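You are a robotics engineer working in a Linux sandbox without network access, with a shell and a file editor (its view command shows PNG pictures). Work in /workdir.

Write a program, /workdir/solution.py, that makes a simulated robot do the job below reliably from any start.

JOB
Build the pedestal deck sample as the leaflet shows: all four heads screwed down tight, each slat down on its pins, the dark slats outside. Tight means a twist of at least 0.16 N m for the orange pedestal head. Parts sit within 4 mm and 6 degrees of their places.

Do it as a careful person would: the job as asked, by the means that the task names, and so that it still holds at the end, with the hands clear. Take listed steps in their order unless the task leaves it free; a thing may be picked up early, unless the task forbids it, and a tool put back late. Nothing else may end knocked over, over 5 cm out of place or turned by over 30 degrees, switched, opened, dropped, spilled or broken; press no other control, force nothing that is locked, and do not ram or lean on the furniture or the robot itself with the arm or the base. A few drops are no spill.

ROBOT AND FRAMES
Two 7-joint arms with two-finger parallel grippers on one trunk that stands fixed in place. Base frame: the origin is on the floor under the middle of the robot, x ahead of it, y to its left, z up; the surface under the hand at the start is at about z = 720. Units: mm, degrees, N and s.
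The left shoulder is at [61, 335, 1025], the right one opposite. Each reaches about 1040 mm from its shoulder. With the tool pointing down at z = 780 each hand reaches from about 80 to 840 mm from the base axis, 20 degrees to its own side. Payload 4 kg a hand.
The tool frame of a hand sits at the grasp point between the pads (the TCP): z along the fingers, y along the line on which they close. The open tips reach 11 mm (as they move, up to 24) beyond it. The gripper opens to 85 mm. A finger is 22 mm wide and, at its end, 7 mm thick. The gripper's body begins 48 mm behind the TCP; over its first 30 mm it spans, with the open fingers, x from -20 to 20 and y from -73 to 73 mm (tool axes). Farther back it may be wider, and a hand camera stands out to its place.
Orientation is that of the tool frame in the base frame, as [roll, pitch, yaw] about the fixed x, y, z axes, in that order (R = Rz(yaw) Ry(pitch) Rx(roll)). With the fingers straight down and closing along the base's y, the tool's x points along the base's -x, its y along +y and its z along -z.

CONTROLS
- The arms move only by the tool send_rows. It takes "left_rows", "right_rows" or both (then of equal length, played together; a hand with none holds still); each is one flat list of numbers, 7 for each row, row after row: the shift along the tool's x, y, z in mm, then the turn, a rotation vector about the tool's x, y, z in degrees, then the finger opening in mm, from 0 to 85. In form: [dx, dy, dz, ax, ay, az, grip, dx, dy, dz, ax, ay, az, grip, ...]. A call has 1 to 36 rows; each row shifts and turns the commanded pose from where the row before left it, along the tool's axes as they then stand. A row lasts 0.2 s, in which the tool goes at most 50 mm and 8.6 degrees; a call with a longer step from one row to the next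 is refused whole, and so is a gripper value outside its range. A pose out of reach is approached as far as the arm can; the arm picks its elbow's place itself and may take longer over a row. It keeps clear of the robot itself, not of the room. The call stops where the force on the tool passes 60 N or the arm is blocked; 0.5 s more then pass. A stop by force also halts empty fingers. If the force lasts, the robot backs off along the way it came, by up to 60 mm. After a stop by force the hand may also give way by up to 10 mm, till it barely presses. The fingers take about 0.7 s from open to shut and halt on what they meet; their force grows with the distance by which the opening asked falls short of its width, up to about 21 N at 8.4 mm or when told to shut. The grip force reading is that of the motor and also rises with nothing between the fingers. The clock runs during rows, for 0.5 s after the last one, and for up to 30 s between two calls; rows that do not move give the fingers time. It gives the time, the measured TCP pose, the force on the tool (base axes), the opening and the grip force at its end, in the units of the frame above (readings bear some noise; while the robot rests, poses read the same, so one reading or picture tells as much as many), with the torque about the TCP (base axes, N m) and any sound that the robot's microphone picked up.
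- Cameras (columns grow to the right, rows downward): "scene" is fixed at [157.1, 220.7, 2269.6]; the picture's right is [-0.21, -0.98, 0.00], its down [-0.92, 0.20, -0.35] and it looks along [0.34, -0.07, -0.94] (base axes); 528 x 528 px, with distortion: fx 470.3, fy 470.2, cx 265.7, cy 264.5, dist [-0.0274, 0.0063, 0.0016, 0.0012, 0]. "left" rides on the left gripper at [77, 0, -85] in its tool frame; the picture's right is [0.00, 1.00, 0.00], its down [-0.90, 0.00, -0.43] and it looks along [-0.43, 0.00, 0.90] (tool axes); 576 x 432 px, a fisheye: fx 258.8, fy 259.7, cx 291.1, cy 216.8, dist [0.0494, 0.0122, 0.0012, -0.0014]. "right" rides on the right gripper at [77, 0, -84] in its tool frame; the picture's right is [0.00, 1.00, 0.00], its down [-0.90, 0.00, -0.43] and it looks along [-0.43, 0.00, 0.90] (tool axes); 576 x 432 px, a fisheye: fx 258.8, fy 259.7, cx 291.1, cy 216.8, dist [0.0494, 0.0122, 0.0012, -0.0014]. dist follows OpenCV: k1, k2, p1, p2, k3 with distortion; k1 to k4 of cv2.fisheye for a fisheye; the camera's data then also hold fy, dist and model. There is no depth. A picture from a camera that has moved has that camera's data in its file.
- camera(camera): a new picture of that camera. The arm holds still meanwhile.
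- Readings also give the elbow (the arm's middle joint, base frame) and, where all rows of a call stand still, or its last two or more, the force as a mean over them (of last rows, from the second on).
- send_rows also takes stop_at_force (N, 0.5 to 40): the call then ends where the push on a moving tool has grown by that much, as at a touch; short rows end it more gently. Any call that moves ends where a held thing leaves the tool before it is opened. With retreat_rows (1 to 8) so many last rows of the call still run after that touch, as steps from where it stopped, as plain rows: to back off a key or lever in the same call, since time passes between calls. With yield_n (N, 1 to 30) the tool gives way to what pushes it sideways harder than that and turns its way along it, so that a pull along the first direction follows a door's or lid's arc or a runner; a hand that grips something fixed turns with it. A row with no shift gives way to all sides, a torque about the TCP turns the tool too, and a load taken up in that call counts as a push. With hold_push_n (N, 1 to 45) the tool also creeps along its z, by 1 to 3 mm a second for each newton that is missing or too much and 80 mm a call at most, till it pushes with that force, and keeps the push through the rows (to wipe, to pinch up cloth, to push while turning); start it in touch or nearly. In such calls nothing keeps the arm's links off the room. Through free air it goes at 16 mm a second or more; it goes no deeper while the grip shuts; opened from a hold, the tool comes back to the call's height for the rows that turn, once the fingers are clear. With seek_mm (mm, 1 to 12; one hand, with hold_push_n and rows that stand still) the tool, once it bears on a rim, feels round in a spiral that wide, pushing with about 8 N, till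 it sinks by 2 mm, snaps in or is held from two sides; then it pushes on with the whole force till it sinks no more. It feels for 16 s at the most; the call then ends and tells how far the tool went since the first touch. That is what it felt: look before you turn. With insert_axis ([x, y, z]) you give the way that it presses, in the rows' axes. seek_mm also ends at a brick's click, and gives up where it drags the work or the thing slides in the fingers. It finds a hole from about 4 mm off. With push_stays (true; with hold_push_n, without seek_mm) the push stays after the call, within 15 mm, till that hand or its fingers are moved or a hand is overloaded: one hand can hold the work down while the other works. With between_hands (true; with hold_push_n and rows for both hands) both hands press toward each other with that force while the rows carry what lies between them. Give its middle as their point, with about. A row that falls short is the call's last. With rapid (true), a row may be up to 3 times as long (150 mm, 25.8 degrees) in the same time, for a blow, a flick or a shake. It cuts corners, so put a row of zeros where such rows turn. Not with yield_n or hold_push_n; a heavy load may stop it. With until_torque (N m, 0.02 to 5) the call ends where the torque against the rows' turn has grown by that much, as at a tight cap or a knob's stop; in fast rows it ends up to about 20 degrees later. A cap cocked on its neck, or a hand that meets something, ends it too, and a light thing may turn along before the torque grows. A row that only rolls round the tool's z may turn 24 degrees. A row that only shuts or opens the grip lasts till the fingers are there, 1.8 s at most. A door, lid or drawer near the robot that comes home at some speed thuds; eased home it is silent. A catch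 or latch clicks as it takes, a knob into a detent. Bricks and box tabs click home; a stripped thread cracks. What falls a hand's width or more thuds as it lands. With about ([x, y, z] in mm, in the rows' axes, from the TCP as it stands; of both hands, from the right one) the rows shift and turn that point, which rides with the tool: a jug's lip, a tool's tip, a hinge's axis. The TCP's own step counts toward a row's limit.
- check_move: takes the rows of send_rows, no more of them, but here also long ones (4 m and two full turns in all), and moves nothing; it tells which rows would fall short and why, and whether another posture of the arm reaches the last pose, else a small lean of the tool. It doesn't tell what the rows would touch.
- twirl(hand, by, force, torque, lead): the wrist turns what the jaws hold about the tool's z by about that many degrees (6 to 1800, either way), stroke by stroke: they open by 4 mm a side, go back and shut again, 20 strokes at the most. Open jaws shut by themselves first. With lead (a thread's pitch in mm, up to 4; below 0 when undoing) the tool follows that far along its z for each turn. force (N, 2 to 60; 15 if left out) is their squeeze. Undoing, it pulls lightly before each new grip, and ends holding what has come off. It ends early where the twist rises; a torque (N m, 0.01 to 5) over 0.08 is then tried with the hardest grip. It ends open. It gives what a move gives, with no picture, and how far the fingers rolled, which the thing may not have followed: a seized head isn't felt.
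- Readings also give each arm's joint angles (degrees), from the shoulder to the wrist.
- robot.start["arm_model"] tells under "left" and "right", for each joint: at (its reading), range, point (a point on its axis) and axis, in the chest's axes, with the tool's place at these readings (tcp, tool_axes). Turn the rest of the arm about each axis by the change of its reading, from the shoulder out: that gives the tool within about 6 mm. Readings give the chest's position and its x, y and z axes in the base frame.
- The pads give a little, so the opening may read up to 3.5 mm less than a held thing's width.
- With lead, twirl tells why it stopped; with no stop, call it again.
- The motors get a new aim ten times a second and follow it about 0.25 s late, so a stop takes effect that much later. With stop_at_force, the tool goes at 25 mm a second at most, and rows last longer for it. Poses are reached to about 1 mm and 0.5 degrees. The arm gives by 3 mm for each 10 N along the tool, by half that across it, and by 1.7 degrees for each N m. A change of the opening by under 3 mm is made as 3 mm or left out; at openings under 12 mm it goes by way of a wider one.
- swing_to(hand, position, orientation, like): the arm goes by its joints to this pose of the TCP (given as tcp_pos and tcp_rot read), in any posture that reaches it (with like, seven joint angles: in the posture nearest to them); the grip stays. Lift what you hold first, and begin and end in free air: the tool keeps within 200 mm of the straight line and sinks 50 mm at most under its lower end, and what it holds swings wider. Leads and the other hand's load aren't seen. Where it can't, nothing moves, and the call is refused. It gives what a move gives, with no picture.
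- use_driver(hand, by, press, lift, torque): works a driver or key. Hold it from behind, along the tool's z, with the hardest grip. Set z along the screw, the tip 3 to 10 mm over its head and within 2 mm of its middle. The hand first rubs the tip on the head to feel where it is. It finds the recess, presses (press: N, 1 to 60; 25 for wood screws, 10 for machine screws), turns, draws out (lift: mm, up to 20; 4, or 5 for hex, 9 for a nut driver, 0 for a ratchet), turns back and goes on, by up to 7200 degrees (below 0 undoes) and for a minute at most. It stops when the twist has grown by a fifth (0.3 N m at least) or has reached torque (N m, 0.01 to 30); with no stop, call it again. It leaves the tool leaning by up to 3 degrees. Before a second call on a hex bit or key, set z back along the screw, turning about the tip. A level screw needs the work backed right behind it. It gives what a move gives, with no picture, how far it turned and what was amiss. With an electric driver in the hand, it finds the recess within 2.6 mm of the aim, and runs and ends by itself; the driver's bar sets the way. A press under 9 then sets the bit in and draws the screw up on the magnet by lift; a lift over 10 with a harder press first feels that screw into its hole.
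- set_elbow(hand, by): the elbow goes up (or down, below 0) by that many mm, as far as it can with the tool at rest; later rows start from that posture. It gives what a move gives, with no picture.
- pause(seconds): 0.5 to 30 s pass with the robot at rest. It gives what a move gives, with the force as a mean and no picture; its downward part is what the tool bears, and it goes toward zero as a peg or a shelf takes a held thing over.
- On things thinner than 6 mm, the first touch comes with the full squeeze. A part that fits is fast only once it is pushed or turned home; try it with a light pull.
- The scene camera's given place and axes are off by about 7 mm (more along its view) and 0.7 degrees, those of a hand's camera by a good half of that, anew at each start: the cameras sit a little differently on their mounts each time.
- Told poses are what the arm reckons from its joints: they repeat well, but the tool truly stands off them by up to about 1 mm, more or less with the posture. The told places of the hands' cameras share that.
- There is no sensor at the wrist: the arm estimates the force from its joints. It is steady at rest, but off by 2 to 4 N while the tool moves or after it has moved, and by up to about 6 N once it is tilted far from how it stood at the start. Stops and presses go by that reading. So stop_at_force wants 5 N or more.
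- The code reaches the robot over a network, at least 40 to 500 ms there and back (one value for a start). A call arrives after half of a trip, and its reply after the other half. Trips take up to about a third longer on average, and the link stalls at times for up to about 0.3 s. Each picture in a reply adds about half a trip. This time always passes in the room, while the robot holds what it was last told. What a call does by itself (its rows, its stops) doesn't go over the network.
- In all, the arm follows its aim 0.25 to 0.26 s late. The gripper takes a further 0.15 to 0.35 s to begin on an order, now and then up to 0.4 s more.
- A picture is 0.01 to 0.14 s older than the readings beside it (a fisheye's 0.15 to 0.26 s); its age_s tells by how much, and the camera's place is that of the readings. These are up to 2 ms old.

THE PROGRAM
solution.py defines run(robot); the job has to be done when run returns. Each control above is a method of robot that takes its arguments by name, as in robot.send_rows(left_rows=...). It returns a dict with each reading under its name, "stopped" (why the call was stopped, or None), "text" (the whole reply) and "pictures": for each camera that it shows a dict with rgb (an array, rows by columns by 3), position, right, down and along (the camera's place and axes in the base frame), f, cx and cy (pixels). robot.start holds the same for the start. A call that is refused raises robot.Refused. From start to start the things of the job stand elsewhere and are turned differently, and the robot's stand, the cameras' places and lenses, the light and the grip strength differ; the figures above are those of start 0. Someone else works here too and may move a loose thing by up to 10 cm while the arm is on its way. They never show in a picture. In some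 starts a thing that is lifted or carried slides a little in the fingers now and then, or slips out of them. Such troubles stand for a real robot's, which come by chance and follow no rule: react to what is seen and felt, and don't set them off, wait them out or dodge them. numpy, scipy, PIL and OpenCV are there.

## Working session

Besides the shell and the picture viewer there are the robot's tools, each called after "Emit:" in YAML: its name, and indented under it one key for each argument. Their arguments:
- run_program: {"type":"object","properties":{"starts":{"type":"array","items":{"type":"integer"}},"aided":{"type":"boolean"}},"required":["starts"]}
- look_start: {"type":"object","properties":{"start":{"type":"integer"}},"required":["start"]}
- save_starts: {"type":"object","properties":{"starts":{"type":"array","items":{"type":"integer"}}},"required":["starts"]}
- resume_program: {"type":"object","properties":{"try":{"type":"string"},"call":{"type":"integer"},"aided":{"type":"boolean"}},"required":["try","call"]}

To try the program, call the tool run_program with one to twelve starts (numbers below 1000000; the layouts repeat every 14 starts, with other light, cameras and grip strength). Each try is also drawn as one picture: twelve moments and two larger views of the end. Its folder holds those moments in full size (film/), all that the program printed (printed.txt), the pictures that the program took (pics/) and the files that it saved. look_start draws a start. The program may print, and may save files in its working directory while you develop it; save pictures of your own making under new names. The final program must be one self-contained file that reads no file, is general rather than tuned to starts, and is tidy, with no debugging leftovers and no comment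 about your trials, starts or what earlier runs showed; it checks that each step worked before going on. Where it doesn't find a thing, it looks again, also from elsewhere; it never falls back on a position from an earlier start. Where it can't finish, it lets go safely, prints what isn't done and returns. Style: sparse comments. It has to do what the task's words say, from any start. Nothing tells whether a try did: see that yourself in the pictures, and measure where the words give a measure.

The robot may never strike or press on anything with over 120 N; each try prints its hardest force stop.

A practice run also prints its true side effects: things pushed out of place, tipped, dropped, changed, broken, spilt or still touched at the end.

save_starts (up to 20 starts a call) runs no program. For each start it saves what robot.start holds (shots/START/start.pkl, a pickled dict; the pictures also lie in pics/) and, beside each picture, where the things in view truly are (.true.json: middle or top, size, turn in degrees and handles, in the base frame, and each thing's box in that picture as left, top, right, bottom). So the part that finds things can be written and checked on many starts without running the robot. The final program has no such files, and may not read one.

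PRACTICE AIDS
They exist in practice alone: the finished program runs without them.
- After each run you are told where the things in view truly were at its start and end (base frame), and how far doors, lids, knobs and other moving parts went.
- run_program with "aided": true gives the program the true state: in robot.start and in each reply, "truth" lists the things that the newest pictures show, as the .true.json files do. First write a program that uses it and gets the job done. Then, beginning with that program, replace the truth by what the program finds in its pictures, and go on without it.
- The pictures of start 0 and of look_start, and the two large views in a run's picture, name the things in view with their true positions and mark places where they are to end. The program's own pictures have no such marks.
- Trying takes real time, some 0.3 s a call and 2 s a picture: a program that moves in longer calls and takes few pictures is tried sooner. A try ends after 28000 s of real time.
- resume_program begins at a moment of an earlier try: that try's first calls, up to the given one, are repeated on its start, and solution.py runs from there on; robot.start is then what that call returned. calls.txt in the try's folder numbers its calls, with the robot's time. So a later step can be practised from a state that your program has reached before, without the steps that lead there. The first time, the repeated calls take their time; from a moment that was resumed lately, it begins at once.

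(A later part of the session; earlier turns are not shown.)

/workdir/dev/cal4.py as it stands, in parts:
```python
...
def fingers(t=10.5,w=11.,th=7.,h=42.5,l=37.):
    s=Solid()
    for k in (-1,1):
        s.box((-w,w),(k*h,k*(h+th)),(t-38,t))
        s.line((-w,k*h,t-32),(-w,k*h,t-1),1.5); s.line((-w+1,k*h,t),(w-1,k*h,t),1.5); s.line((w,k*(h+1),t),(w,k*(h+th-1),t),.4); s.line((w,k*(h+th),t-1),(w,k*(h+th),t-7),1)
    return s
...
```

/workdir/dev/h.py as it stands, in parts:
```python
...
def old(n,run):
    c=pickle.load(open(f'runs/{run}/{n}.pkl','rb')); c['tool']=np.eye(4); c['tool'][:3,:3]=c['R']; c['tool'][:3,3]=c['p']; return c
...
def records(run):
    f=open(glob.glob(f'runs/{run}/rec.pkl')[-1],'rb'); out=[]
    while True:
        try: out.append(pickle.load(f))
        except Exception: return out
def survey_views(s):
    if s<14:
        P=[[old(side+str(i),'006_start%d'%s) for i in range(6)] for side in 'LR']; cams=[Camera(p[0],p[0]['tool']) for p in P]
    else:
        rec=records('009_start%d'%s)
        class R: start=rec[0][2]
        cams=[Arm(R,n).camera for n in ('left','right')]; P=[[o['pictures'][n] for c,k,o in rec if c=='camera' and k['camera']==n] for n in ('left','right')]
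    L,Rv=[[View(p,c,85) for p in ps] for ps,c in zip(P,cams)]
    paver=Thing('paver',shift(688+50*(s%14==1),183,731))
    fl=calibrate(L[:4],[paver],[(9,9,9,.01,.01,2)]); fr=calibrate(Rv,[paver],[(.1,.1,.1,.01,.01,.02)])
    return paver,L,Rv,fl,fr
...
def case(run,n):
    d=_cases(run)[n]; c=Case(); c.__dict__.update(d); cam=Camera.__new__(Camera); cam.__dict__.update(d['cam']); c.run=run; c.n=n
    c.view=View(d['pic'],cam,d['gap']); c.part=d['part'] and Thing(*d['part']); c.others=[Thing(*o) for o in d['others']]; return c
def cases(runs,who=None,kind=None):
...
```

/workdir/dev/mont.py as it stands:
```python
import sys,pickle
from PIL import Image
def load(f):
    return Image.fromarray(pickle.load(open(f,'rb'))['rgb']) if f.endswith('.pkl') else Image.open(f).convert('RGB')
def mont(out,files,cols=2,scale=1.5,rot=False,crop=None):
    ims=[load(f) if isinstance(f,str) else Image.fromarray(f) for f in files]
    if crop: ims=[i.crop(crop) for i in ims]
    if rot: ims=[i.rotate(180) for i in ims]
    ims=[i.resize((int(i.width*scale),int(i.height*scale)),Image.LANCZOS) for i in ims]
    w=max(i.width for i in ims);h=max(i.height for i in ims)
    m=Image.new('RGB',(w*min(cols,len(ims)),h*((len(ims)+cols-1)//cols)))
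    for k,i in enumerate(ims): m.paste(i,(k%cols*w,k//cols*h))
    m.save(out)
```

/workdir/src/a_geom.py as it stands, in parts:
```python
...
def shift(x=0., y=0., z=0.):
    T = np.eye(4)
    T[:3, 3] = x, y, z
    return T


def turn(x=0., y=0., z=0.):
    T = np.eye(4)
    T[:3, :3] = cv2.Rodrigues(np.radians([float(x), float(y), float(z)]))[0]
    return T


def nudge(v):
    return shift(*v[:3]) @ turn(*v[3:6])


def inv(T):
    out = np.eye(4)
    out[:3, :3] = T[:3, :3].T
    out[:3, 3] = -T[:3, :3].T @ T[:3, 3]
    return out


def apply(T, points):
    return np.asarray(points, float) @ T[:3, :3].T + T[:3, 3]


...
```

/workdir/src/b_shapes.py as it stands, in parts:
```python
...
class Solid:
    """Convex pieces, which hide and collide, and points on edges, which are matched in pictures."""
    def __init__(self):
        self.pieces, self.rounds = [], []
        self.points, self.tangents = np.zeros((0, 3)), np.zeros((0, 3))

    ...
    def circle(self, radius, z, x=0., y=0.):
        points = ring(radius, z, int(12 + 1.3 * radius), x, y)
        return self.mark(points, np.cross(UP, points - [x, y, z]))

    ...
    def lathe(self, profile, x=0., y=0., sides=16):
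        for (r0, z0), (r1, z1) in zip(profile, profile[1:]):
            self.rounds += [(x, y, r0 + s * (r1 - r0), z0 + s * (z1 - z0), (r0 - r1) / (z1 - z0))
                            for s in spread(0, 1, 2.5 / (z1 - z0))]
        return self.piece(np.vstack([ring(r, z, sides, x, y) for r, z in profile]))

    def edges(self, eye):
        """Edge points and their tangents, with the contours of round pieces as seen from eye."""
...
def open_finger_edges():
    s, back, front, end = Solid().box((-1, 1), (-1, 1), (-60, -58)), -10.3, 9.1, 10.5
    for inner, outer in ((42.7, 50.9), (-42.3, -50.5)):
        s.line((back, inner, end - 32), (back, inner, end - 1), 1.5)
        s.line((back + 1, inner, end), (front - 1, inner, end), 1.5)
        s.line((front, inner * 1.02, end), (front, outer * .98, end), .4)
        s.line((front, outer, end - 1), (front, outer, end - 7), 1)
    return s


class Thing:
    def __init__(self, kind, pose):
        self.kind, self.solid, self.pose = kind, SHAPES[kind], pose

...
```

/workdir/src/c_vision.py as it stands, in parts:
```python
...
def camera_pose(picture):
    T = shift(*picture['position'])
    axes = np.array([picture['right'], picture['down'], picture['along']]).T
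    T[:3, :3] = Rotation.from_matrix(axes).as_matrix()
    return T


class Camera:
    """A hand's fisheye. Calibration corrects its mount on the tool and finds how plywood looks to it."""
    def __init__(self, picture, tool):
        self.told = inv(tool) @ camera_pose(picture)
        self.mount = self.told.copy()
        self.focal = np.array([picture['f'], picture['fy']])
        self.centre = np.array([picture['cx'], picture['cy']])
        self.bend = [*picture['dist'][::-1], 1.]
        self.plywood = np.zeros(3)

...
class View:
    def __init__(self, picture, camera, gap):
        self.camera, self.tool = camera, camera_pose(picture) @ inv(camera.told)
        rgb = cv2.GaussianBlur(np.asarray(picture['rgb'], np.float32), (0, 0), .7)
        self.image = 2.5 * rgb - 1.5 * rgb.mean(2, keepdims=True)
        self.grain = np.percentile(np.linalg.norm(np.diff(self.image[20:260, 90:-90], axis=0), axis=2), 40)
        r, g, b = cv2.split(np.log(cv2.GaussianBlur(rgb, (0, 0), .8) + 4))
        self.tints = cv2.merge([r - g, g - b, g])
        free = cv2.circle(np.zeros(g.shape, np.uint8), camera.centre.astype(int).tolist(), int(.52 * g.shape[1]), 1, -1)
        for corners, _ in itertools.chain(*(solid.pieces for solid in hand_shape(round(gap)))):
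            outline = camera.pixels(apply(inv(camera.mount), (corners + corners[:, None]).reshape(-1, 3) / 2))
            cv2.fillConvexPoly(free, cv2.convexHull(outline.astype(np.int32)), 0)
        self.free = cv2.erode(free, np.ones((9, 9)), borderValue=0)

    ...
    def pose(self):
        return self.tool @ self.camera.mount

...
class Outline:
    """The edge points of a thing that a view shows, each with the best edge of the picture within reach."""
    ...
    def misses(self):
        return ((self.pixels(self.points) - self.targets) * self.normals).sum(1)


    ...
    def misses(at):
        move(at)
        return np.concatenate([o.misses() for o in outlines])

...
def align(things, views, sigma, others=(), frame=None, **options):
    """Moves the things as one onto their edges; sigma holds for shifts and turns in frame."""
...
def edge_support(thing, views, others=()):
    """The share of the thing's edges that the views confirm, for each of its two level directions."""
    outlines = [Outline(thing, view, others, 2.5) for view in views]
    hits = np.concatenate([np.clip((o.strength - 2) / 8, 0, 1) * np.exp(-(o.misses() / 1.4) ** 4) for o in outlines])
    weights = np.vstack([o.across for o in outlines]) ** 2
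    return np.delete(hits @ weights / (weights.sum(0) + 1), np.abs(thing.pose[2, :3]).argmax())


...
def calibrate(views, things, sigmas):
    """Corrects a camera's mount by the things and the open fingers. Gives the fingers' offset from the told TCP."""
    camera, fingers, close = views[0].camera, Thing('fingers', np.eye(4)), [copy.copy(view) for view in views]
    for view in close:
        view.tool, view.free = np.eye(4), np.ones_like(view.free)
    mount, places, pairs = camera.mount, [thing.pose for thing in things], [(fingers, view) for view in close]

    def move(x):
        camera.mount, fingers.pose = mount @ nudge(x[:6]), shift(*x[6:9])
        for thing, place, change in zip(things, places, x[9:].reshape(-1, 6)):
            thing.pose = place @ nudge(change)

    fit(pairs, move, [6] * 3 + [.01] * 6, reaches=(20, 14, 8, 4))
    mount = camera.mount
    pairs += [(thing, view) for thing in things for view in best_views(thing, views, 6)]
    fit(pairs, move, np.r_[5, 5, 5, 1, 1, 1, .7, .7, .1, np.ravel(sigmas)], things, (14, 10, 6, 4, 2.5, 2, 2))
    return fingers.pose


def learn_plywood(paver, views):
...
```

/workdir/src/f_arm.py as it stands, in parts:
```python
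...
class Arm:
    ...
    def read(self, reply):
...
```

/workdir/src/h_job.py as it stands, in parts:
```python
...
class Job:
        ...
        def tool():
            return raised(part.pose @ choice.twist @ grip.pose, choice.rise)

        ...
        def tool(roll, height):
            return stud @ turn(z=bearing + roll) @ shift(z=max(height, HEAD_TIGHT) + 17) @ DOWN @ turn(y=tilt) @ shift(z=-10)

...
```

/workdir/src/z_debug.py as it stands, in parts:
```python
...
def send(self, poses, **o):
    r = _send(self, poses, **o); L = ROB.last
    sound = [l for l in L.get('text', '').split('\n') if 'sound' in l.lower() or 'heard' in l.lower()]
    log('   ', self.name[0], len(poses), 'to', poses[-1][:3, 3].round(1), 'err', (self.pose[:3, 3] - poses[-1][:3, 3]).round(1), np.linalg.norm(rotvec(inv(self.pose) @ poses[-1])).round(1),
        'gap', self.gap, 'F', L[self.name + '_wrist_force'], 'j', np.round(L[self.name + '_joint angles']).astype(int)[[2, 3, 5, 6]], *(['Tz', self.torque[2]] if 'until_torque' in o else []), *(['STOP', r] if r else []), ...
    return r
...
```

View /workdir/runs/010_start0/film.png

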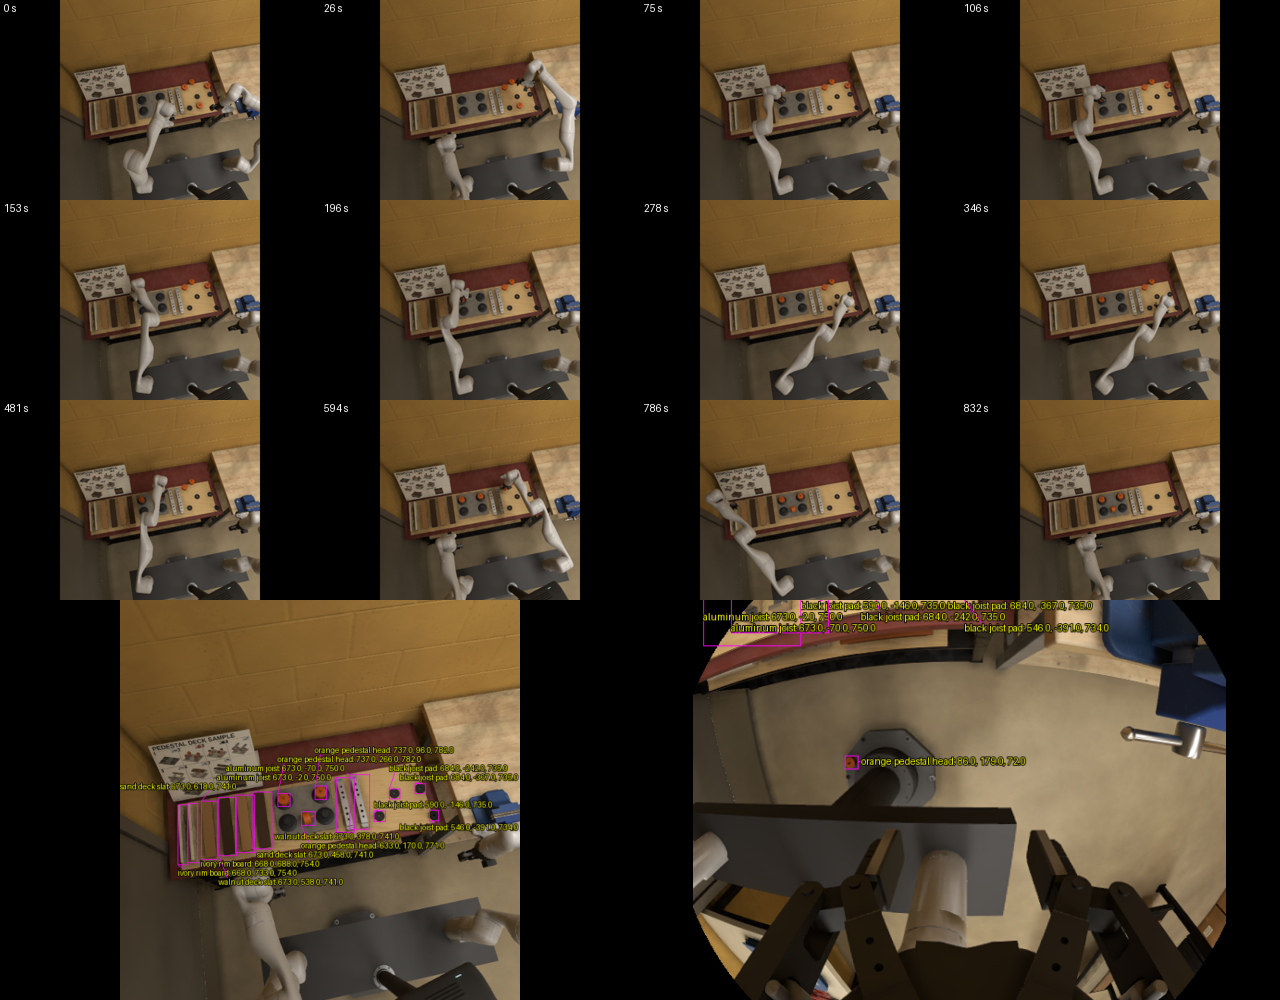

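```bash
cd /workdir; sed -n '290,420p' runs/010_start0/dbg.txt | cut -c1-170 | grep -v '^      ' | awk 'NR<12 || /!!|STOP|pick|still|measure|insp/' | head -50; python3 - <<'EOF'
exec(open('dev/h.py').read())
for run,a,b in (('010_start0',291,380),('010_start1',64,100)):
    rec=records(run); prev=None
    for i in range(a,min(b,len(rec))):
        n,k,o=rec[i]
        h=[(t['centre'],t['tilt']) for t in o.get('truth') or [] if t['name'].startswith('orang')]
        if h and h!=prev: print(i,n,h); prev=h
        if o.get('stopped') and 'left the' in o['stopped']: print(o['text'][:700], o.keys())
EOF
```

```text
#295 t627 !! travel a head left the fingers
#296 t629     l 5 to [ 629.3 -113.9  926.5] err [ 0.1  1.1 -0.9] 0.0 gap 0.0 F [-2.2, 0.8, -0.6] j [13 28 84  3]
#298 t632     l 10 to [ 650.7 -102.   927.4] err [ 0.9 -0.1 -0.1] 0.2 gap 0.0 F [-0.9, 1.0, 0.3] j [ 3 27 82 73]
#299 t632   take_stock 
#300 t637     l 18 to [ 622.9 -137.5  927.4] err [-0.  -0.3  0.6] 0.4 gap 0.0 F [-1.3, 1.4, 0.9] j [ 22  28  83 -66]
#301 t637   take_stock 
#302 t646     l 16 to [675.2 203.8 911.1] err [ 0.1  0.4 -0.3] 0.3 gap 0.0 F [-0.2, -2.0, -0.7] j [11 37 94 55]
#304 t649     l 14 to [661.2 171.4 911.1] err [0.6 0.4 0.5] 0.4 gap 0.0 F [-0.3, 0.7, -0.2] j [ 28  70  62 -27]
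#306 t654     l 15 to [693.6 157.3 911.1] err [-0.2 -1.1 -0.5] 0.2 gap 0.0 F [-1.8, 0.5, 1.0] j [ 35  65  70 -95]
#308 t657     l 9 to [670.6 485.7 971.1] err [-0.5  0.7  1.3] 0.2 gap 0.0 F [-1.8, -0.7, 1.3] j [ 42  46  91 -68]
#310 t660     l 10 to [645.2 658.3 951.1] err [-0.1 -0.3  0.8] 0.1 gap 0.0 F [-0.3, -0.6, 0.3] j [28 30 94  7]
#324 t706   still_there merit 0.87 moved [ 0.4 -0.5 -0.2] [0.1 0.4 0. ]; head at [ 840.3 -226.7  751.9] yaw -0.0 lean 17.4 | err [-0.7  0.3 -1.1] yaw 0.0 tilt 17
#326 t710   still_there merit 0.73 moved [ 0.3 -0.1 -0.5] [-0.5 -0.7 -0.1]; head at [ 840.3 -226.6  751.5] yaw -0.2 lean 16.7 | err [-0.7  0.4 -1.5] yaw 0.0 tilt 17
#328 t715   pick done
#330 t718   measure_hold merit 0.76 moved [ 0.4 -0.1 -0.9] [ 0. -1.  0.]; head at [ 668.1 -143.2  785.7] yaw 15.2 lean 0.6 | err [ 0.1 -0.2 -2.3] yaw 0.0 tilt 1
#337 t732   still_there merit 0.83 moved [ 0.3 -0.3 -0.3] [ 0.  0. -0.]; head at [ 668.8 -144.   756.3] yaw 15.2 lean 0.2 | err [-0.2 -1.  -0.7] yaw 0.0 tilt 0
#339 t737   still_there merit 0.78 moved [-0.4 -0.1 -0.6] [ 0.  -0.1  0. ]; head at [ 668.4 -144.1  755.8] yaw 15.2 lean 0.2 | err [-0.6 -1.1 -1.2] yaw 0.0 tilt 0
#341 t741   pick done
#343 t744   measure_hold merit 0.44 moved [ 18.4 -10.4   5.1] [ -0.  -20.7   0.1]; head at [642.5 260.2 827.6] yaw -29.7 lean 20.8 | err [10.5 -4.8  1.6] yaw 0.0 tilt 0
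#345 t747 !! measure_hold a head does not sit in the fingers as it did
#346 t749     l 25 to [620.1 271.9 720.1] err [ 0.2  0.4 90.8] 0.1 gap 52.8 F [-0.4, 0.2, 2.4] j [ 0 72 62 22] STOP stopped in row 3 (left hand): the force on the tool ch
#375 t805 !! fit_part no way was found to take a head
#375 t805 !! fit_part no way was found to take a head
#375 t805 !! fit_part no way was found to take a head
#375 t805 !! fit_part no way was found to take a head
#375 t805 !! fit_part no way was found to take a head
291 camera [([841.0, -227.0, 753.0], 17), ([737.0, 266.0, 782.0], 0), ([669.0, -144.0, 757.0], 0), ([737.0, 96.0, 782.0], 0)]
292 send_rows [([841.0, -227.0, 753.0], 17), ([737.0, 266.0, 782.0], 0), ([668.0, -146.0, 757.0], 0), ([737.0, 96.0, 782.0], 0)]
293 send_rows [([841.0, -227.0, 753.0], 17), ([737.0, 266.0, 782.0], 0), ([667.0, -145.0, 773.0], 0), ([737.0, 96.0, 782.0], 0)]
294 send_rows [([841.0, -227.0, 753.0], 17), ([737.0, 266.0, 782.0], 0), ([639.0, 213.0, 776.0], 15), ([737.0, 96.0, 782.0], 0)]
clock: 624.0
left_tcp_pos: [630.4, 266.6, 826.7]
left_tcp_rot: [-179.9, -15.0, -29.9]
left_wrist_force: [-2.5, 0.4, -0.6]
left_torque: [0.05, -0.09, -0.08]
left_finger_gap: 36.9
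left_gripper_force: 1.9
left_joint angles: [5.1, 40.7, 3.9, 93.3, -16.9, 33.8, 40.5]
left_elbow: [333.9, 310.9, 1343.9]
right_tcp_pos: [299.1, -368.3, 1015.0]
right_tcp_rot: [179.7, -0.2, -0.1]
right_wrist_force: [-0.4, -1.1, 0.5]
right_torque: [0.22, 0.08, -0.05]
right_finger_gap: 69.6
right_gripper_force: 0.0
right_joint angles: [9.1, -7.7, 15.8, 119.4, 2.6, 67.7, 5.5]
right_elbow: [7.0, -344.0, 1442.2]
left joints allow a turn about the tool's z of: [200.0, -250.0]
chest position: [0.0, -0.1, 1024.9]
chest axes: [ dict_keys(['stopped', 'text', 'clock', 'left_tcp_pos', 'left_tcp_rot', 'left_wrist_force', 'left_torque', 'left_finger_gap', 'left_gripper_force', 'left_joint angles', 'left_elbow', 'right_tcp_pos', 'right_tcp_rot', 'right_wrist_force', 'right_torque', 'right_finger_gap', 'right_gripper_force', 'right_joint angles', 'right_elbow', "left joints allow a turn about the tool's z of", 'chest position', 'chest axes', 'stopped in row 13 (left hand)', 'truth', 'pictures'])
295 send_rows [([841.0, -227.0, 753.0], 17), ([737.0, 266.0, 782.0], 0), ([635.0, 150.0, 767.0], 127), ([737.0, 96.0, 782.0], 0)]
328 send_rows [([841.0, -228.0, 769.0], 17), ([737.0, 266.0, 782.0], 0), ([635.0, 150.0, 767.0], 127), ([737.0, 96.0, 782.0], 0)]
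329 send_rows [([668.0, -143.0, 788.0], 1), ([737.0, 266.0, 782.0], 0), ([635.0, 150.0, 767.0], 127), ([737.0, 96.0, 782.0], 0)]
331 send_rows [([669.0, -144.0, 763.0], 2), ([737.0, 266.0, 782.0], 0), ([635.0, 150.0, 767.0], 127), ([737.0, 96.0, 782.0], 0)]
332 send_rows [([669.0, -143.0, 759.0], 2), ([737.0, 266.0, 782.0], 0), ([635.0, 150.0, 767.0], 127), ([737.0, 96.0, 782.0], 0)]
333 send_rows [([669.0, -143.0, 757.0], 0), ([737.0, 266.0, 782.0], 0), ([635.0, 150.0, 767.0], 127), ([737.0, 96.0, 782.0], 0)]
340 send_rows [([669.0, -145.0, 757.0], 0), ([737.0, 266.0, 782.0], 0), ([635.0, 150.0, 767.0], 127), ([737.0, 96.0, 782.0], 0)]
341 send_rows [([668.0, -144.0, 773.0], 0), ([737.0, 266.0, 782.0], 0), ([635.0, 150.0, 767.0], 127), ([737.0, 96.0, 782.0], 0)]
342 send_rows [([632.0, 265.0, 826.0], 0), ([737.0, 266.0, 782.0], 0), ([633.0, 170.0, 771.0], 90), ([737.0, 96.0, 782.0], 0)]
344 send_rows [([622.0, 270.0, 813.0], 21), ([737.0, 266.0, 782.0], 0), ([633.0, 170.0, 771.0], 90), ([737.0, 96.0, 782.0], 0)]
346 send_rows [([622.0, 270.0, 811.0], 21), ([737.0, 266.0, 782.0], 0), ([633.0, 170.0, 771.0], 90), ([737.0, 96.0, 782.0], 0)]
347 send_rows [([471.0, 279.0, 744.0], 54), ([737.0, 266.0, 782.0], 0), ([633.0, 170.0, 771.0], 90), ([737.0, 96.0, 782.0], 0)]
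348 send_rows [([86.0, 179.0, 72.0], 0), ([737.0, 266.0, 782.0], 0), ([633.0, 170.0, 771.0], 90), ([737.0, 96.0, 782.0], 0)]
64 send_rows [([549.0, 8.0, 754.0], 20), ([609.0, -139.0, 774.0], 0), ([552.0, 100.0, 755.0], 23), ([678.0, -208.0, 757.0], 0)]
65 send_rows [([549.0, 8.0, 754.0], 20), ([792.0, 269.0, 827.0], 0), ([552.0, 100.0, 755.0], 23), ([678.0, -208.0, 757.0], 0)]
67 send_rows [([549.0, 8.0, 754.0], 20), ([605.0, -141.0, 757.0], 0), ([552.0, 100.0, 755.0], 23), ([678.0, -208.0, 757.0], 0)]
clock: 138.4
left_tcp_pos: [607.1, -141.7, 801.4]
left_tcp_rot: [179.9, -7.8, -45.0]
left_wrist_force: [0.3, 0.0, -1.0]
left_torque: [0.08, -0.04, -0.05]
left_finger_gap: 9.9
left_gripper_force: 20.1
left_joint angles: [37.6, 65.4, -8.7, 42.3, 7.9, 65.0, 1.4]
left_elbow: [366.1, 100.9, 1201.0]
right_tcp_pos: [297.2, -366.7, 1014.4]
right_tcp_rot: [179.8, -0.2, -0.4]
right_wrist_force: [0.6, 1.1, -0.4]
right_torque: [-0.12, 0.11, 0.06]
right_finger_gap: 85.1
right_gripper_force: 0.1
right_joint angles: [-22.8, -7.0, -12.0, 118.9, -1.4, 67.7, 11.0]
right_elbow: [8.9, -314.9, 1441.9]
left joints allow a turn about the tool's z of: [190.0, -190.0]
chest position: [-0.1, 0.2, 1024.5]
chest axes:  dict_keys(['stopped', 'text', 'clock', 'left_tcp_pos', 'left_tcp_rot', 'left_wrist_force', 'left_torque', 'left_finger_gap', 'left_gripper_force', 'left_joint angles', 'left_elbow', 'right_tcp_pos', 'right_tcp_rot', 'right_wrist_force', 'right_torque', 'right_finger_gap', 'right_gripper_force', 'right_joint angles', 'right_elbow', "left joints allow a turn about the tool's z of", 'chest position', 'chest axes', 'stopped in row 13 (left hand)', 'truth', 'pictures'])
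68 send_rows [([549.0, 8.0, 754.0], 20), ([607.0, -140.0, 757.0], 0), ([552.0, 100.0, 755.0], 23), ([678.0, -208.0, 757.0], 0)]
69 send_rows [([549.0, 8.0, 754.0], 20), ([606.0, -140.0, 757.0], 0), ([552.0, 100.0, 755.0], 23), ([678.0, -208.0, 757.0], 0)]
80 send_rows [([549.0, 8.0, 754.0], 20), ([608.0, -139.0, 757.0], 0), ([552.0, 100.0, 754.0], 23), ([678.0, -208.0, 757.0], 0)]
81 send_rows [([549.0, 8.0, 754.0], 20), ([607.0, -138.0, 773.0], 0), ([552.0, 100.0, 754.0], 23), ([678.0, -208.0, 757.0], 0)]
82 send_rows [([549.0, 8.0, 754.0], 20), ([793.0, 267.0, 813.0], 5), ([552.0, 100.0, 754.0], 23), ([678.0, -208.0, 757.0], 0)]
83 camera [([549.0, 8.0, 754.0], 20), ([793.0, 267.0, 814.0], 5), ([552.0, 100.0, 754.0], 23), ([678.0, -208.0, 757.0], 0)]
84 send_rows [([549.0, 8.0, 754.0], 20), ([789.0, 271.0, 811.0], 10), ([552.0, 100.0, 754.0], 23), ([678.0, -208.0, 757.0], 0)]
86 send_rows [([549.0, 8.0, 754.0], 20), ([778.0, 284.0, 815.0], 9), ([552.0, 100.0, 754.0], 23), ([678.0, -208.0, 757.0], 0)]
88 send_rows [([549.0, 8.0, 754.0], 20), ([771.0, 290.0, 815.0], 12), ([552.0, 100.0, 754.0], 23), ([678.0, -208.0, 757.0], 0)]
89 send_rows [([549.0, 8.0, 754.0], 20), ([771.0, 292.0, 799.0], 16), ([552.0, 100.0, 754.0], 23), ([678.0, -208.0, 757.0], 0)]
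90 send_rows [([549.0, 8.0, 754.0], 20), ([739.0, 345.0, 752.0], 136), ([552.0, 100.0, 754.0], 23), ([678.0, -208.0, 757.0], 0)]
```

```bash
cd /workdir; python3 - <<'EOF'
import re
def sub(f,a,b,n=1):
    s=open(f).read(); assert a in s,(f,a); open(f,'w').write(s.replace(a,b) if n==0 else s.replace(a,b,n))
f='src/c_vision.py'
sub(f,"""        self.told = inv(tool) @ camera_pose(picture)
        self.mount = self.told.copy()
""","""        self.mount = inv(tool) @ camera_pose(picture)
""")
sub(f,"""    def __init__(self, picture, camera, gap):
        self.camera, self.tool = camera, camera_pose(picture) @ inv(camera.told)""","""    def __init__(self, picture, camera, tool, gap):
        self.camera, self.tool = camera, tool""")
sub(f,''' by the things and the open fingers. Gives the fingers' offset from the told TCP."""''',''' by the things and the open fingers."""''')
sub(f,"""        camera.mount, fingers.pose = mount @ nudge(x[:6]), shift(*x[6:9])
        for thing, place, change in zip(things, places, x[9:].reshape(-1, 6)):""","""        camera.mount = mount @ nudge(x[:6])
        for thing, place, change in zip(things, places, x[6:].reshape(-1, 6)):""")
sub(f,"np.r_[5, 5, 5, 1, 1, 1, .7, .7, .1, np.ravel(sigmas)]","np.r_[5, 5, 5, 1, 1, 1, np.ravel(sigmas)]")
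sub(f,"    return fingers.pose\n","")
sub('src/b_shapes.py',"((42.7, 50.9), (-42.3, -50.5))","((42.5, 50.7), (-42.5, -50.7))")
EOF
cat > dev/sub.py <<'EOF'
def sub(f,a,b,n=1):
    import glob
    f=glob.glob('/workdir/src/'+f+'_*')[0] if len(f)==1 else f
    s=open(f).read(); assert a in s,(f,a); open(f,'w').write(s.replace(a,b) if n==0 else s.replace(a,b,n))
def between(f,a,z,b):
    import glob
    f=glob.glob('/workdir/src/'+f+'_*')[0] if len(f)==1 else f
    s=open(f).read(); i=s.index(a); j=s.index(z,i+1) if z else len(s); open(f,'w').write(s[:i]+b+s[j:])
EOF
python3 - <<'EOF'
exec(open('dev/sub.py').read())
between('dev/h.py','def survey_views','ALL=','''def P(o,a):
    T=shift(*o[a+'_tcp_pos']); T[:3,:3]=Rotation.from_euler('xyz',o[a+'_tcp_rot'],degrees=True).as_matrix(); return T
def all_views(run):
    rec=records(run); last=rec[0][2]; cams={a:Camera(last['pictures'][a],P(last,a)) for a in ('left','right')}; V={'left':[],'right':[]}
    for i,(n,k,o) in enumerate(rec):
        if 'left_tcp_pos' in o: last=o
        if n=='camera' and k['camera'] in cams:
            a=k['camera']; v=View(o['pictures'][a],cams[a],P(last,a),last[a+'_finger_gap']); v.n=i; v.truth=o.get('truth'); v.gap=last[a+'_finger_gap']; V[a].append(v)
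    return V['left'],V['right']
def survey_views(s,run=None):
    if s<14 and not run:
        Q=[[old(side+str(i),'006_start%d'%s) for i in range(6)] for side in 'LR']; cams=[Camera(p[0],p[0]['tool']) for p in Q]
        L,Rv=[[View(p,c,p['tool'],85) for p in ps] for ps,c in zip(Q,cams)]
    else: L,Rv=all_views(run or '009_start%d'%s)
    paver=Thing('paver',shift(688+50*(s%14==1),183,731))
    calibrate(L[:4],[paver],[(9,9,9,.01,.01,2)]); calibrate(Rv[:6],[paver],[(.1,.1,.1,.01,.01,.02)]); learn_plywood(paver,L[:6]); learn_plywood(paver,Rv[:6])
    return paver,L,Rv
''')
sub('dev/h.py',"View(d['pic'],cam,d['gap'])","View(d['pic'],cam,d['pose'],d['gap'])")
EOF
grep -n "survey_views\|fl\b\|fr\b" dev/t2.py
cat > dev/dims.py <<'EOF'
def fitdims(kind,make,p0,pairs,sig=(.6,.6,.35,.3,.3,.3)):
    # pairs: (true pose, view); solves the shape's numbers with a small free pose for each view
    p=np.array(p0,float)
    for it in range(4):
        H=np.eye(len(p))*1e-2; g=np.zeros(len(p)); S=make(*p); Ss=[make(*(p+.02*e)) for e in np.eye(len(p))]; X=[]; sup=[]
        for T,v,*oth in pairs:
            oth=oth[0] if oth else []
            t=Thing(kind,T); t.solid=S; x=align([t],[v],sig,oth,reaches=(5,3,2.5)); X.append(x); o=Outline(t,v,oth,3); r=o.misses(); w=o.weights/(1+(r/1.)**2); sup.append(edge_support(t,[v],oth).min())
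            if len(r)<10: continue
            eye=apply(inv(t.pose),v.pose[:3,3]); allp=S.edges(eye)[0]; pts=o.points; J=[]
            for S2 in Ss:
                q=S2.edges(eye)[0]; o.points=q[cKDTree(q).query(pts)[1]]; d=(o.misses()-r)/.02; J.append(d*(np.abs(d)<8))
            o.points=pts; base=t.pose
            for e in np.eye(6): t.pose=base@nudge(.01*e); J.append((o.misses()-r)/.01)
            J=np.array(J); n=len(p); A=(J*w)@J.T; b=J@(w*r); pr=(1.2/np.array(sig))**2; A[n:,n:]+=np.diag(pr); b[n:]+=pr*x
            K=A[:n,n:]@np.linalg.inv(A[n:,n:]); H+=A[:n,:n]-K@A[n:,:n]; g+=b[:n]-K@b[n:]
        print(kind,len(pairs),p,'pose',np.mean(X,0),'sup',np.mean(sup).round(2)); p=p-np.linalg.solve(H,g)
    print(p,'+-',np.sqrt(np.diag(np.linalg.inv(H))))
def tpose(t,k): return shift(*t['centre'])@turn(z=t['yaw']+90*(k=='joist'))@shift(z=-t['size'][2]/2)
EOF
python3 - <<'EOF'
exec(open('dev/h.py').read()); exec(open('dev/dims.py').read())
pairs=[]
for s in (0,1,12,13):
    paver,L,R=survey_views(s,'010_start%d'%s); off=paver.pose[:3,3]-(688+50*(s==1),183,731); print(off)
    for v in L[6:]:
        for t in v.truth:
            if t['name'].startswith('orang') and t['tilt']==0 and np.linalg.norm(t['centre']-v.tool[:3,3])<100: pairs.append((shift(*off)@tpose(t,'head'),v))
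def make(r0,r1,z0,z1,rp,zp,rt,zt):
    s = Solid().lathe([(r0, z0), (r1, z1)], sides=24).lathe([(rp, z1), (rp, zp), (rt, zt)], sides=8)
    return s.circle(r0, z0).circle(r1, z1).circle(rt,zt)
fitdims('head',make,(26.5,26.5,0,31,5,47,2.5,52),pairs)
EOF
```

```text
7:    paver,L,Rv,fl,fr=survey_views(s); T=truth(s); t=time.time(); LOG.clear()
9:    f2=calibrate(Rv,[copy.copy(paver),copy.copy(board)],[(1,1,.7,.01,.01,.2),(1.5,3,.7,.01,.01,.2)]); print(fl[:2,3].round(1),fr[:2,3].round(1),f2[:2,3].round(1),end=' ')Traceback (most recent call last):
  File "<stdin>", line 4, in <module>
  File "<string>", line 47, in survey_views
  File "src/c_vision.py", line 197, in calibrate
    fit(pairs, move, [6] * 3 + [.01] * 6, reaches=(20, 14, 8, 4))
    ~~~^^^^^^^^^^^^^^^^^^^^^^^^^^^^^^^^^^^^^^^^^^^^^^^^^^^^^^^^^^
  File "src/c_vision.py", line 136, in fit
    weights, r, step = np.concatenate([o.weights for o in outlines]), misses(x), np.zeros(len(x))
                                                                      ~~~~~~^^^
  File "src/c_vision.py", line 131, in misses
    move(at)
    ~~~~^^^^
  File "src/c_vision.py", line 194, in move
    for thing, place, change in zip(things, places, x[6:].reshape(-1, 6)):
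                                                    ~~~~~~~~~~~~~^^^^^^^
ValueError: cannot reshape array of size 3 into shape (6)
```

```bash
cd /workdir; sed -i 's/\[6\] \* 3 + \[.01\] \* 6/[6] * 3 + [.01] * 3/' src/c_vision.py; sed -i 's/paver,L,Rv,fl,fr=/paver,L,Rv=/; s/; print(fl\[:2,3\].*$//' dev/t2.py; python3 - <<'EOF'
exec(open('dev/h.py').read()); exec(open('dev/dims.py').read())
pairs=[]
for s in (0,1,12,13):
    paver,L,R=survey_views(s,'010_start%d'%s); off=paver.pose[:3,3]-(688+50*(s==1),183,731); print(off)
    for v in L[6:]:
        for t in v.truth:
            if t['name'].startswith('orang') and t['tilt']==0 and np.linalg.norm(t['centre']-v.tool[:3,3])<100: pairs.append((shift(*off)@tpose(t,'head'),v))
def make(r0,r1,z0,z1,rp,zp,rt,zt):
    s = Solid().lathe([(r0, z0), (r1, z1)], sides=24).lathe([(rp, z1), (rp, zp), (rt, zt)], sides=8)
    return s.circle(r0, z0).circle(r1, z1).circle(rt,zt)
fitdims('head',make,(26.5,26.5,0,31,5,47,2.5,52),pairs)
EOF
```

```text
[ 0.1  -0.02 -0.16]
[0.84 0.38 1.12]
[-0.32 -1.38  0.64]
[-0.07 -0.11 -0.68]
head 93 [26.5 26.5  0.  31.   5.  47.   2.5 52. ] pose [ 0.09  0.   -0.17 -0.01  0.    0.  ] sup 0.67
head 93 [26.42 26.28  0.27 30.15  4.92 47.97  2.84 51.99] pose [ 0.07  0.03 -0.11 -0.   -0.01 -0.  ] sup 0.82
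head 93 [26.42 26.22  0.27 29.78  4.92 48.53  2.92 51.97] pose [ 0.07  0.01 -0.04 -0.01  0.   -0.  ] sup 0.83
head 93 [26.42 26.21  0.31 29.69  4.91 48.76  2.94 51.98] pose [ 0.07  0.01 -0.02 -0.01  0.    0.  ] sup 0.83
[26.42 26.2   0.33 29.66  4.91 48.82  2.94 51.98] +- [0.03 0.02 0.16 0.09 0.02 0.23 0.02 0.08]
```

```bash
cd /workdir; python3 - <<'EOF'
exec(open('dev/h.py').read())
for run,a,b in (('010_start0',61,98),('010_start0',225,275)):
    rec=records(run)
    for i in range(a,b):
        n,k,o=rec[i]
        if 'left_torque' in o:
            h=min([t for t in o['truth'] if t['name'].startswith('orang')],key=lambda t:np.linalg.norm(np.subtract(t['centre'],o['left_tcp_pos'])))
            print(i,n[:4],'T' if 'until_torque' in k else ' ','S' if o['stopped'] else ' ',o['left_torque'],o['left_finger_gap'],o['left_joint angles'][6],h['centre'],h['yaw'],o['left_tcp_rot'][2])
EOF
```

```text
61 send     [0.04, 0.01, 0.0] 69.6 -114.5 [740.0, 268.0, 794.0] -157.0 114.8
62 send     [0.03, 0.17, 0.0] 69.6 -114.4 [740.0, 268.0, 794.0] -157.0 114.9
63 send     [0.1, 0.21, -0.06] 54.0 -114.1 [740.0, 268.0, 794.0] -157.0 114.5
64 send T S [-0.29, 0.04, 0.02] 54.0 -63.2 [740.0, 268.0, 793.0] 147.0 58.6
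65 paus     [-0.3, 0.03, 0.02] 54.0 -63.2 [740.0, 268.0, 793.0] 147.0 58.6
66 paus     [-0.29, 0.05, 0.02] 54.0 -63.2 [740.0, 268.0, 793.0] 147.0 58.6
67 paus     [-0.27, 0.05, 0.02] 54.0 -63.2 [740.0, 268.0, 793.0] 147.0 58.6
68 paus     [-0.3, 0.05, 0.03] 54.0 -63.2 [740.0, 268.0, 793.0] 147.0 58.6
69 send T   [-0.25, -0.16, 0.09] 54.0 108.5 [740.0, 268.0, 791.0] -37.0 -125.5
70 send     [-0.28, -0.17, 0.1] 68.0 108.7 [740.0, 268.0, 791.0] -37.0 -125.7
71 send     [-0.12, -0.04, 0.07] 68.0 -105.9 [740.0, 268.0, 791.0] -37.0 115.4
72 send     [-0.23, -0.1, 0.19] 54.0 -106.3 [740.0, 268.0, 791.0] -37.0 115.4
73 send T   [0.06, 0.12, 0.01] 54.0 112.7 [740.0, 268.0, 789.0] 82.0 -125.5
74 send     [-0.01, 0.27, 0.02] 68.0 112.8 [740.0, 268.0, 789.0] 82.0 -125.6
75 send     [-0.03, -0.04, 0.12] 68.0 -108.4 [740.0, 268.0, 789.0] 82.0 115.0
76 send     [-0.18, -0.1, 0.16] 54.0 -108.2 [740.0, 268.0, 789.0] 81.0 114.6
77 send T   [0.12, -0.15, 0.09] 54.0 109.3 [739.0, 268.0, 786.0] -158.0 -125.0
78 send     [0.03, -0.04, 0.1] 68.0 109.4 [739.0, 268.0, 786.0] -158.0 -125.0
79 send     [-0.28, 0.27, 0.08] 68.0 -105.2 [739.0, 268.0, 786.0] -158.0 114.6
80 send     [-0.23, 0.07, 0.1] 54.0 -105.2 [739.0, 268.0, 786.0] -158.0 114.6
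81 send T   [-0.44, -0.05, 0.21] 54.0 -44.2 [739.0, 268.0, 785.0] 124.0 36.9
82 paus     [-0.41, -0.09, 0.16] 54.0 -44.2 [739.0, 268.0, 785.0] 124.0 36.9
83 paus     [-0.45, -0.09, 0.18] 54.0 -44.2 [739.0, 268.0, 785.0] 124.0 36.9
84 paus     [-0.42, -0.09, 0.17] 54.0 -44.2 [739.0, 268.0, 785.0] 124.0 36.9
85 paus     [-0.41, -0.04, 0.19] 54.0 -44.2 [739.0, 268.0, 785.0] 124.0 36.9
86 send T   [0.01, -0.37, 0.06] 54.0 89.1 [739.0, 268.0, 784.0] -18.0 -105.5
87 send T   [-0.05, 0.0, 0.17] 54.0 107.2 [738.0, 268.0, 783.0] -38.0 -125.3
88 send     [-0.12, 0.0, 0.08] 68.0 107.4 [738.0, 268.0, 783.0] -38.0 -125.4
89 send     [-0.32, -0.07, 0.01] 68.0 -103.3 [738.0, 268.0, 783.0] -38.0 114.6
90 send     [-0.36, -0.25, 0.02] 54.0 -103.4 [738.0, 268.0, 783.0] -38.0 114.5
91 send T S [-0.26, 0.19, 0.28] 54.0 -12.6 [738.0, 268.0, 782.0] -135.0 19.0
92 paus     [-0.27, 0.18, 0.28] 54.0 -12.6 [738.0, 268.0, 782.0] -135.0 19.0
93 paus     [-0.26, 0.19, 0.29] 54.0 -12.6 [738.0, 268.0, 782.0] -135.0 19.0
94 paus     [-0.26, 0.19, 0.29] 54.0 -12.6 [738.0, 268.0, 782.0] -135.0 19.0
95 paus     [-0.26, 0.2, 0.29] 54.0 -12.6 [738.0, 268.0, 782.0] -135.0 19.0
96 send     [-0.26, 0.19, 0.3] 68.0 -12.6 [738.0, 268.0, 782.0] -135.0 19.0
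97 send     [-0.21, -0.2, 0.1] 68.0 -13.9 [738.0, 268.0, 782.0] -135.0 19.0
225 paus     [-0.06, 0.02, -0.07] 53.6 26.4 [737.0, 96.0, 782.0] -54.0 -40.7
226 send T S [0.02, 0.04, -0.17] 53.2 28.2 [737.0, 96.0, 782.0] -54.0 -42.6
227 paus     [0.03, 0.04, -0.19] 53.2 28.2 [737.0, 96.0, 782.0] -54.0 -42.6
228 paus     [0.03, 0.04, -0.18] 53.2 28.1 [737.0, 96.0, 782.0] -54.0 -42.6
229 paus     [0.02, 0.03, -0.17] 53.2 28.1 [737.0, 96.0, 782.0] -54.0 -42.6
230 paus     [0.01, 0.05, -0.16] 53.2 28.1 [737.0, 96.0, 782.0] -54.0 -42.6
231 send T S [0.06, 0.02, -0.23] 53.2 30.9 [737.0, 96.0, 782.0] -55.0 -45.3
232 paus     [0.05, 0.04, -0.29] 53.2 30.8 [737.0, 96.0, 782.0] -55.0 -45.2
233 paus     [0.05, 0.04, -0.25] 53.2 30.8 [737.0, 96.0, 782.0] -55.0 -45.2
234 paus     [0.06, 0.04, -0.23] 53.2 30.8 [737.0, 96.0, 782.0] -55.0 -45.2
235 paus     [0.05, 0.05, -0.23] 53.2 30.8 [737.0, 96.0, 782.0] -55.0 -45.2
236 send T S [-0.13, 0.1, -0.14] 53.2 31.8 [737.0, 96.0, 782.0] -55.0 -46.3
237 paus     [-0.16, 0.09, -0.14] 53.2 31.8 [737.0, 96.0, 782.0] -55.0 -46.3
238 paus     [-0.18, 0.09, -0.13] 53.2 31.8 [737.0, 96.0, 782.0] -55.0 -46.3
239 paus     [-0.2, 0.1, -0.12] 53.2 31.9 [737.0, 96.0, 782.0] -55.0 -46.4
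240 paus     [-0.17, 0.09, -0.14] 53.2 31.8 [737.0, 96.0, 782.0] -55.0 -46.3
241 send T S [0.2, 0.19, -0.01] 53.6 33.0 [737.0, 96.0, 782.0] -55.0 -47.9
242 paus     [0.16, 0.24, -0.01] 53.6 33.0 [737.0, 96.0, 782.0] -55.0 -47.9
243 paus     [0.15, 0.23, -0.01] 53.6 33.0 [737.0, 96.0, 782.0] -55.0 -47.8
244 paus     [0.14, 0.24, -0.01] 53.6 33.0 [737.0, 96.0, 782.0] -55.0 -47.8
245 paus     [0.13, 0.25, 0.0] 53.6 33.0 [737.0, 96.0, 782.0] -55.0 -47.8
246 send T S [0.01, 0.29, -0.08] 53.6 34.9 [737.0, 96.0, 782.0] -54.0 -49.4
247 paus     [0.06, 0.24, -0.09] 53.6 34.9 [737.0, 96.0, 782.0] -54.0 -49.4
248 paus     [0.08, 0.25, -0.04] 53.6 34.9 [737.0, 96.0, 782.0] -54.0 -49.4
249 paus     [0.1, 0.19, -0.11] 53.6 34.8 [737.0, 96.0, 782.0] -54.0 -49.4
250 paus     [0.1, 0.2, -0.06] 53.6 34.8 [737.0, 96.0, 782.0] -54.0 -49.4
251 send T S [0.01, 0.36, -0.05] 54.0 37.1 [737.0, 96.0, 782.0] -53.0 -52.1
252 paus     [0.0, 0.37, -0.08] 54.0 37.1 [737.0, 96.0, 782.0] -53.0 -52.1
253 paus     [0.0, 0.37, -0.06] 54.0 37.1 [737.0, 96.0, 782.0] -53.0 -52.0
254 paus     [-0.02, 0.39, -0.03] 54.0 37.1 [737.0, 96.0, 782.0] -53.0 -52.0
255 paus     [-0.04, 0.41, -0.06] 54.0 37.1 [737.0, 96.0, 782.0] -53.0 -52.0
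256 send T S [-0.05, 0.09, -0.12] 53.6 53.2 [737.0, 96.0, 782.0] -55.0 -68.6
257 paus     [-0.06, 0.08, -0.2] 53.6 53.2 [737.0, 96.0, 782.0] -55.0 -68.6
258 paus     [-0.06, 0.07, -0.2] 53.6 53.2 [737.0, 96.0, 782.0] -55.0 -68.6
259 paus     [-0.06, 0.08, -0.19] 53.6 53.2 [737.0, 96.0, 782.0] -55.0 -68.6
260 paus     [-0.05, 0.09, -0.16] 53.6 53.1 [737.0, 96.0, 782.0] -55.0 -68.5
261 send T S [-0.22, 0.16, 0.0] 53.6 55.1 [737.0, 96.0, 782.0] -53.0 -70.5
262 paus     [-0.22, 0.18, -0.05] 53.6 55.0 [737.0, 96.0, 782.0] -53.0 -70.5
263 paus     [-0.21, 0.19, 0.0] 53.6 55.0 [737.0, 96.0, 782.0] -53.0 -70.5
264 paus     [-0.21, 0.2, 0.0] 53.6 55.0 [737.0, 96.0, 782.0] -53.0 -70.5
265 paus     [-0.22, 0.22, 0.01] 53.6 54.9 [737.0, 96.0, 782.0] -53.0 -70.4
266 send T S [-0.3, 0.11, -0.29] 53.6 58.9 [737.0, 96.0, 782.0] -53.0 -74.5
267 paus     [-0.3, 0.2, -0.28] 53.6 58.7 [737.0, 96.0, 782.0] -53.0 -74.3
268 paus     [-0.3, 0.23, -0.27] 53.6 58.7 [737.0, 96.0, 782.0] -53.0 -74.3
269 paus     [-0.29, 0.21, -0.24] 53.6 58.7 [737.0, 96.0, 782.0] -53.0 -74.3
270 paus     [-0.31, 0.22, -0.22] 53.6 58.6 [737.0, 96.0, 782.0] -53.0 -74.3
271 send     [-0.26, 0.04, -0.03] 68.8 58.1 [737.0, 96.0, 782.0] -53.0 -73.7
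272 send     [-0.01, -0.07, 0.1] 68.4 57.3 [737.0, 96.0, 782.0] -53.0 -73.7
274 send     [-0.02, 0.09, 0.15] 68.4 2.0 [737.0, 266.0, 782.0] -136.0 0.0
```

```bash
cd /workdir; python3 - <<'EOF'
exec(open('dev/h.py').read())
for run in ('010_start0','010_start12'):
    rec=records(run); tot=0; prev=None; keys=set()
    for i,(n,k,o) in enumerate(rec):
        keys|={q[:40] for q in o if not q.startswith(('left','right','stopped'))}
        if 'left_torque' in o and i:
            h=min([t for t in o['truth'] if t['name'].startswith('orang')],key=lambda t:np.linalg.norm(np.subtract(t['centre'],o['left_tcp_pos'])))
            if 'until_torque' in k:
                d=(prev['yaw']-h['yaw']+30)%360-30; tot+=d
                if i<225 and abs(d)>1: print(i,'S' if o['stopped'] else '',d,tot,h['centre'],h['tilt'],o['left_torque'][2],o['left_wrist_force'])
            elif h['centre'][2]>800: tot=0
            prev=h
    print(keys,{l for n,k,o in rec for l in o.get('text','').split('\n') if ':' not in l or 'sound' in l})
EOF
```

```text
64 S 56.0 56.0 [740.0, 268.0, 793.0] 0 0.02 [-1.1, 3.0, -0.4]
69  184.0 240.0 [740.0, 268.0, 791.0] 0 0.09 [1.7, 2.6, 1.1]
73  241.0 481.0 [740.0, 268.0, 789.0] 0 0.01 [7.6, 1.5, 1.2]
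77  239.0 720.0 [739.0, 268.0, 786.0] 0 0.09 [5.3, 2.0, 1.2]
81  78.0 798.0 [739.0, 268.0, 785.0] 0 0.21 [1.5, 4.1, 0.5]
86  142.0 940.0 [739.0, 268.0, 784.0] 0 0.06 [2.3, 5.9, 0.5]
87  20.0 960.0 [738.0, 268.0, 783.0] 0 0.17 [5.0, 5.3, -0.3]
91 S 97.0 1057.0 [738.0, 268.0, 782.0] 0 0.28 [-0.1, 1.0, 0.1]
184 S 57.0 57.0 [739.0, 98.0, 793.0] 0 0.07 [-1.5, 0.2, 1.5]
189  182.0 239.0 [739.0, 98.0, 791.0] 0 0.23 [1.9, 0.1, 1.1]
197 S 25.0 264.0 [739.0, 98.0, 791.0] 0 0.07 [-0.5, 0.9, 1.8]
202  215.0 479.0 [739.0, 97.0, 789.0] 0 0.18 [0.6, 3.2, 1.2]
206  240.0 719.0 [739.0, 97.0, 786.0] 0 0.09 [-0.1, 2.2, 0.3]
210  83.0 802.0 [739.0, 97.0, 785.0] 0 0.17 [-5.8, 3.2, 1.6]
211  145.0 947.0 [739.0, 97.0, 783.0] 0 0.15 [1.5, 1.6, 0.4]
212  12.0 959.0 [737.0, 96.0, 783.0] 0 -0.02 [2.6, 0.7, 0.5]
216 S 53.0 1012.0 [737.0, 96.0, 783.0] 0 0.21 [-2.0, 0.7, 1.1]
221 S 65.0 1077.0 [737.0, 96.0, 782.0] 0 -0.06 [-0.1, 1.9, 1.5]
{'chest position', 'heard', 'taken', 'chest axes', 'text', 'truth', 'arm_model', 'pictures', 'clock'} {'taken'}
66  239.0 239.0 [740.0, 267.0, 791.0] 0 -0.07 [3.4, -1.6, 0.9]
70  240.0 479.0 [740.0, 267.0, 789.0] 0 -0.08 [2.6, 0.8, 0.6]
74  240.0 719.0 [740.0, 267.0, 786.0] 0 -0.07 [2.1, 0.6, 0.7]
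78  99.0 818.0 [740.0, 267.0, 785.0] 0 -0.05 [1.6, 2.2, 0.9]
79  141.0 959.0 [740.0, 267.0, 783.0] 0 0.05 [1.5, 3.9, 4.7]
83 S 113.0 1072.0 [740.0, 267.0, 782.0] 0 -0.17 [1.6, 1.3, 0.5]
88 S 8.0 1080.0 [740.0, 267.0, 782.0] 0 -0.14 [0.5, 2.1, 1.2]
140  240.0 240.0 [739.0, 97.0, 791.0] 0 0.03 [4.4, -0.8, -0.4]
144  240.0 480.0 [737.0, 96.0, 789.0] 0 0.11 [-1.2, -3.4, -1.2]
148  240.0 720.0 [739.0, 96.0, 786.0] 0 0.1 [-11.1, -1.8, 4.2]
152  64.0 784.0 [740.0, 96.0, 785.0] 0 0.09 [-1.4, 1.6, 5.3]
153  144.0 928.0 [740.0, 96.0, 784.0] 0 0.02 [-0.2, -4.1, 4.2]
154  32.0 960.0 [740.0, 96.0, 783.0] 0 -0.08 [-2.5, -4.2, 6.6]
158  144.0 1104.0 [734.0, 95.0, 782.0] 0 -0.03 [1.6, -6.6, -6.2]
159 S 16.0 1120.0 [733.0, 108.0, 782.0] 0 -0.14 [1.0, 1.3, -0.8]
164 S 2.0 1122.0 [733.0, 108.0, 782.0] 0 -0.33 [0.4, -0.3, -0.3]
188 S 2.0 1123.0 [734.0, 109.0, 782.0] 0 -0.34 [0.9, 1.4, -1.8]
{'chest position', 'taken', 'chest axes', 'text', 'truth', 'arm_model', 'pictures', 'clock'} {'taken'}
```

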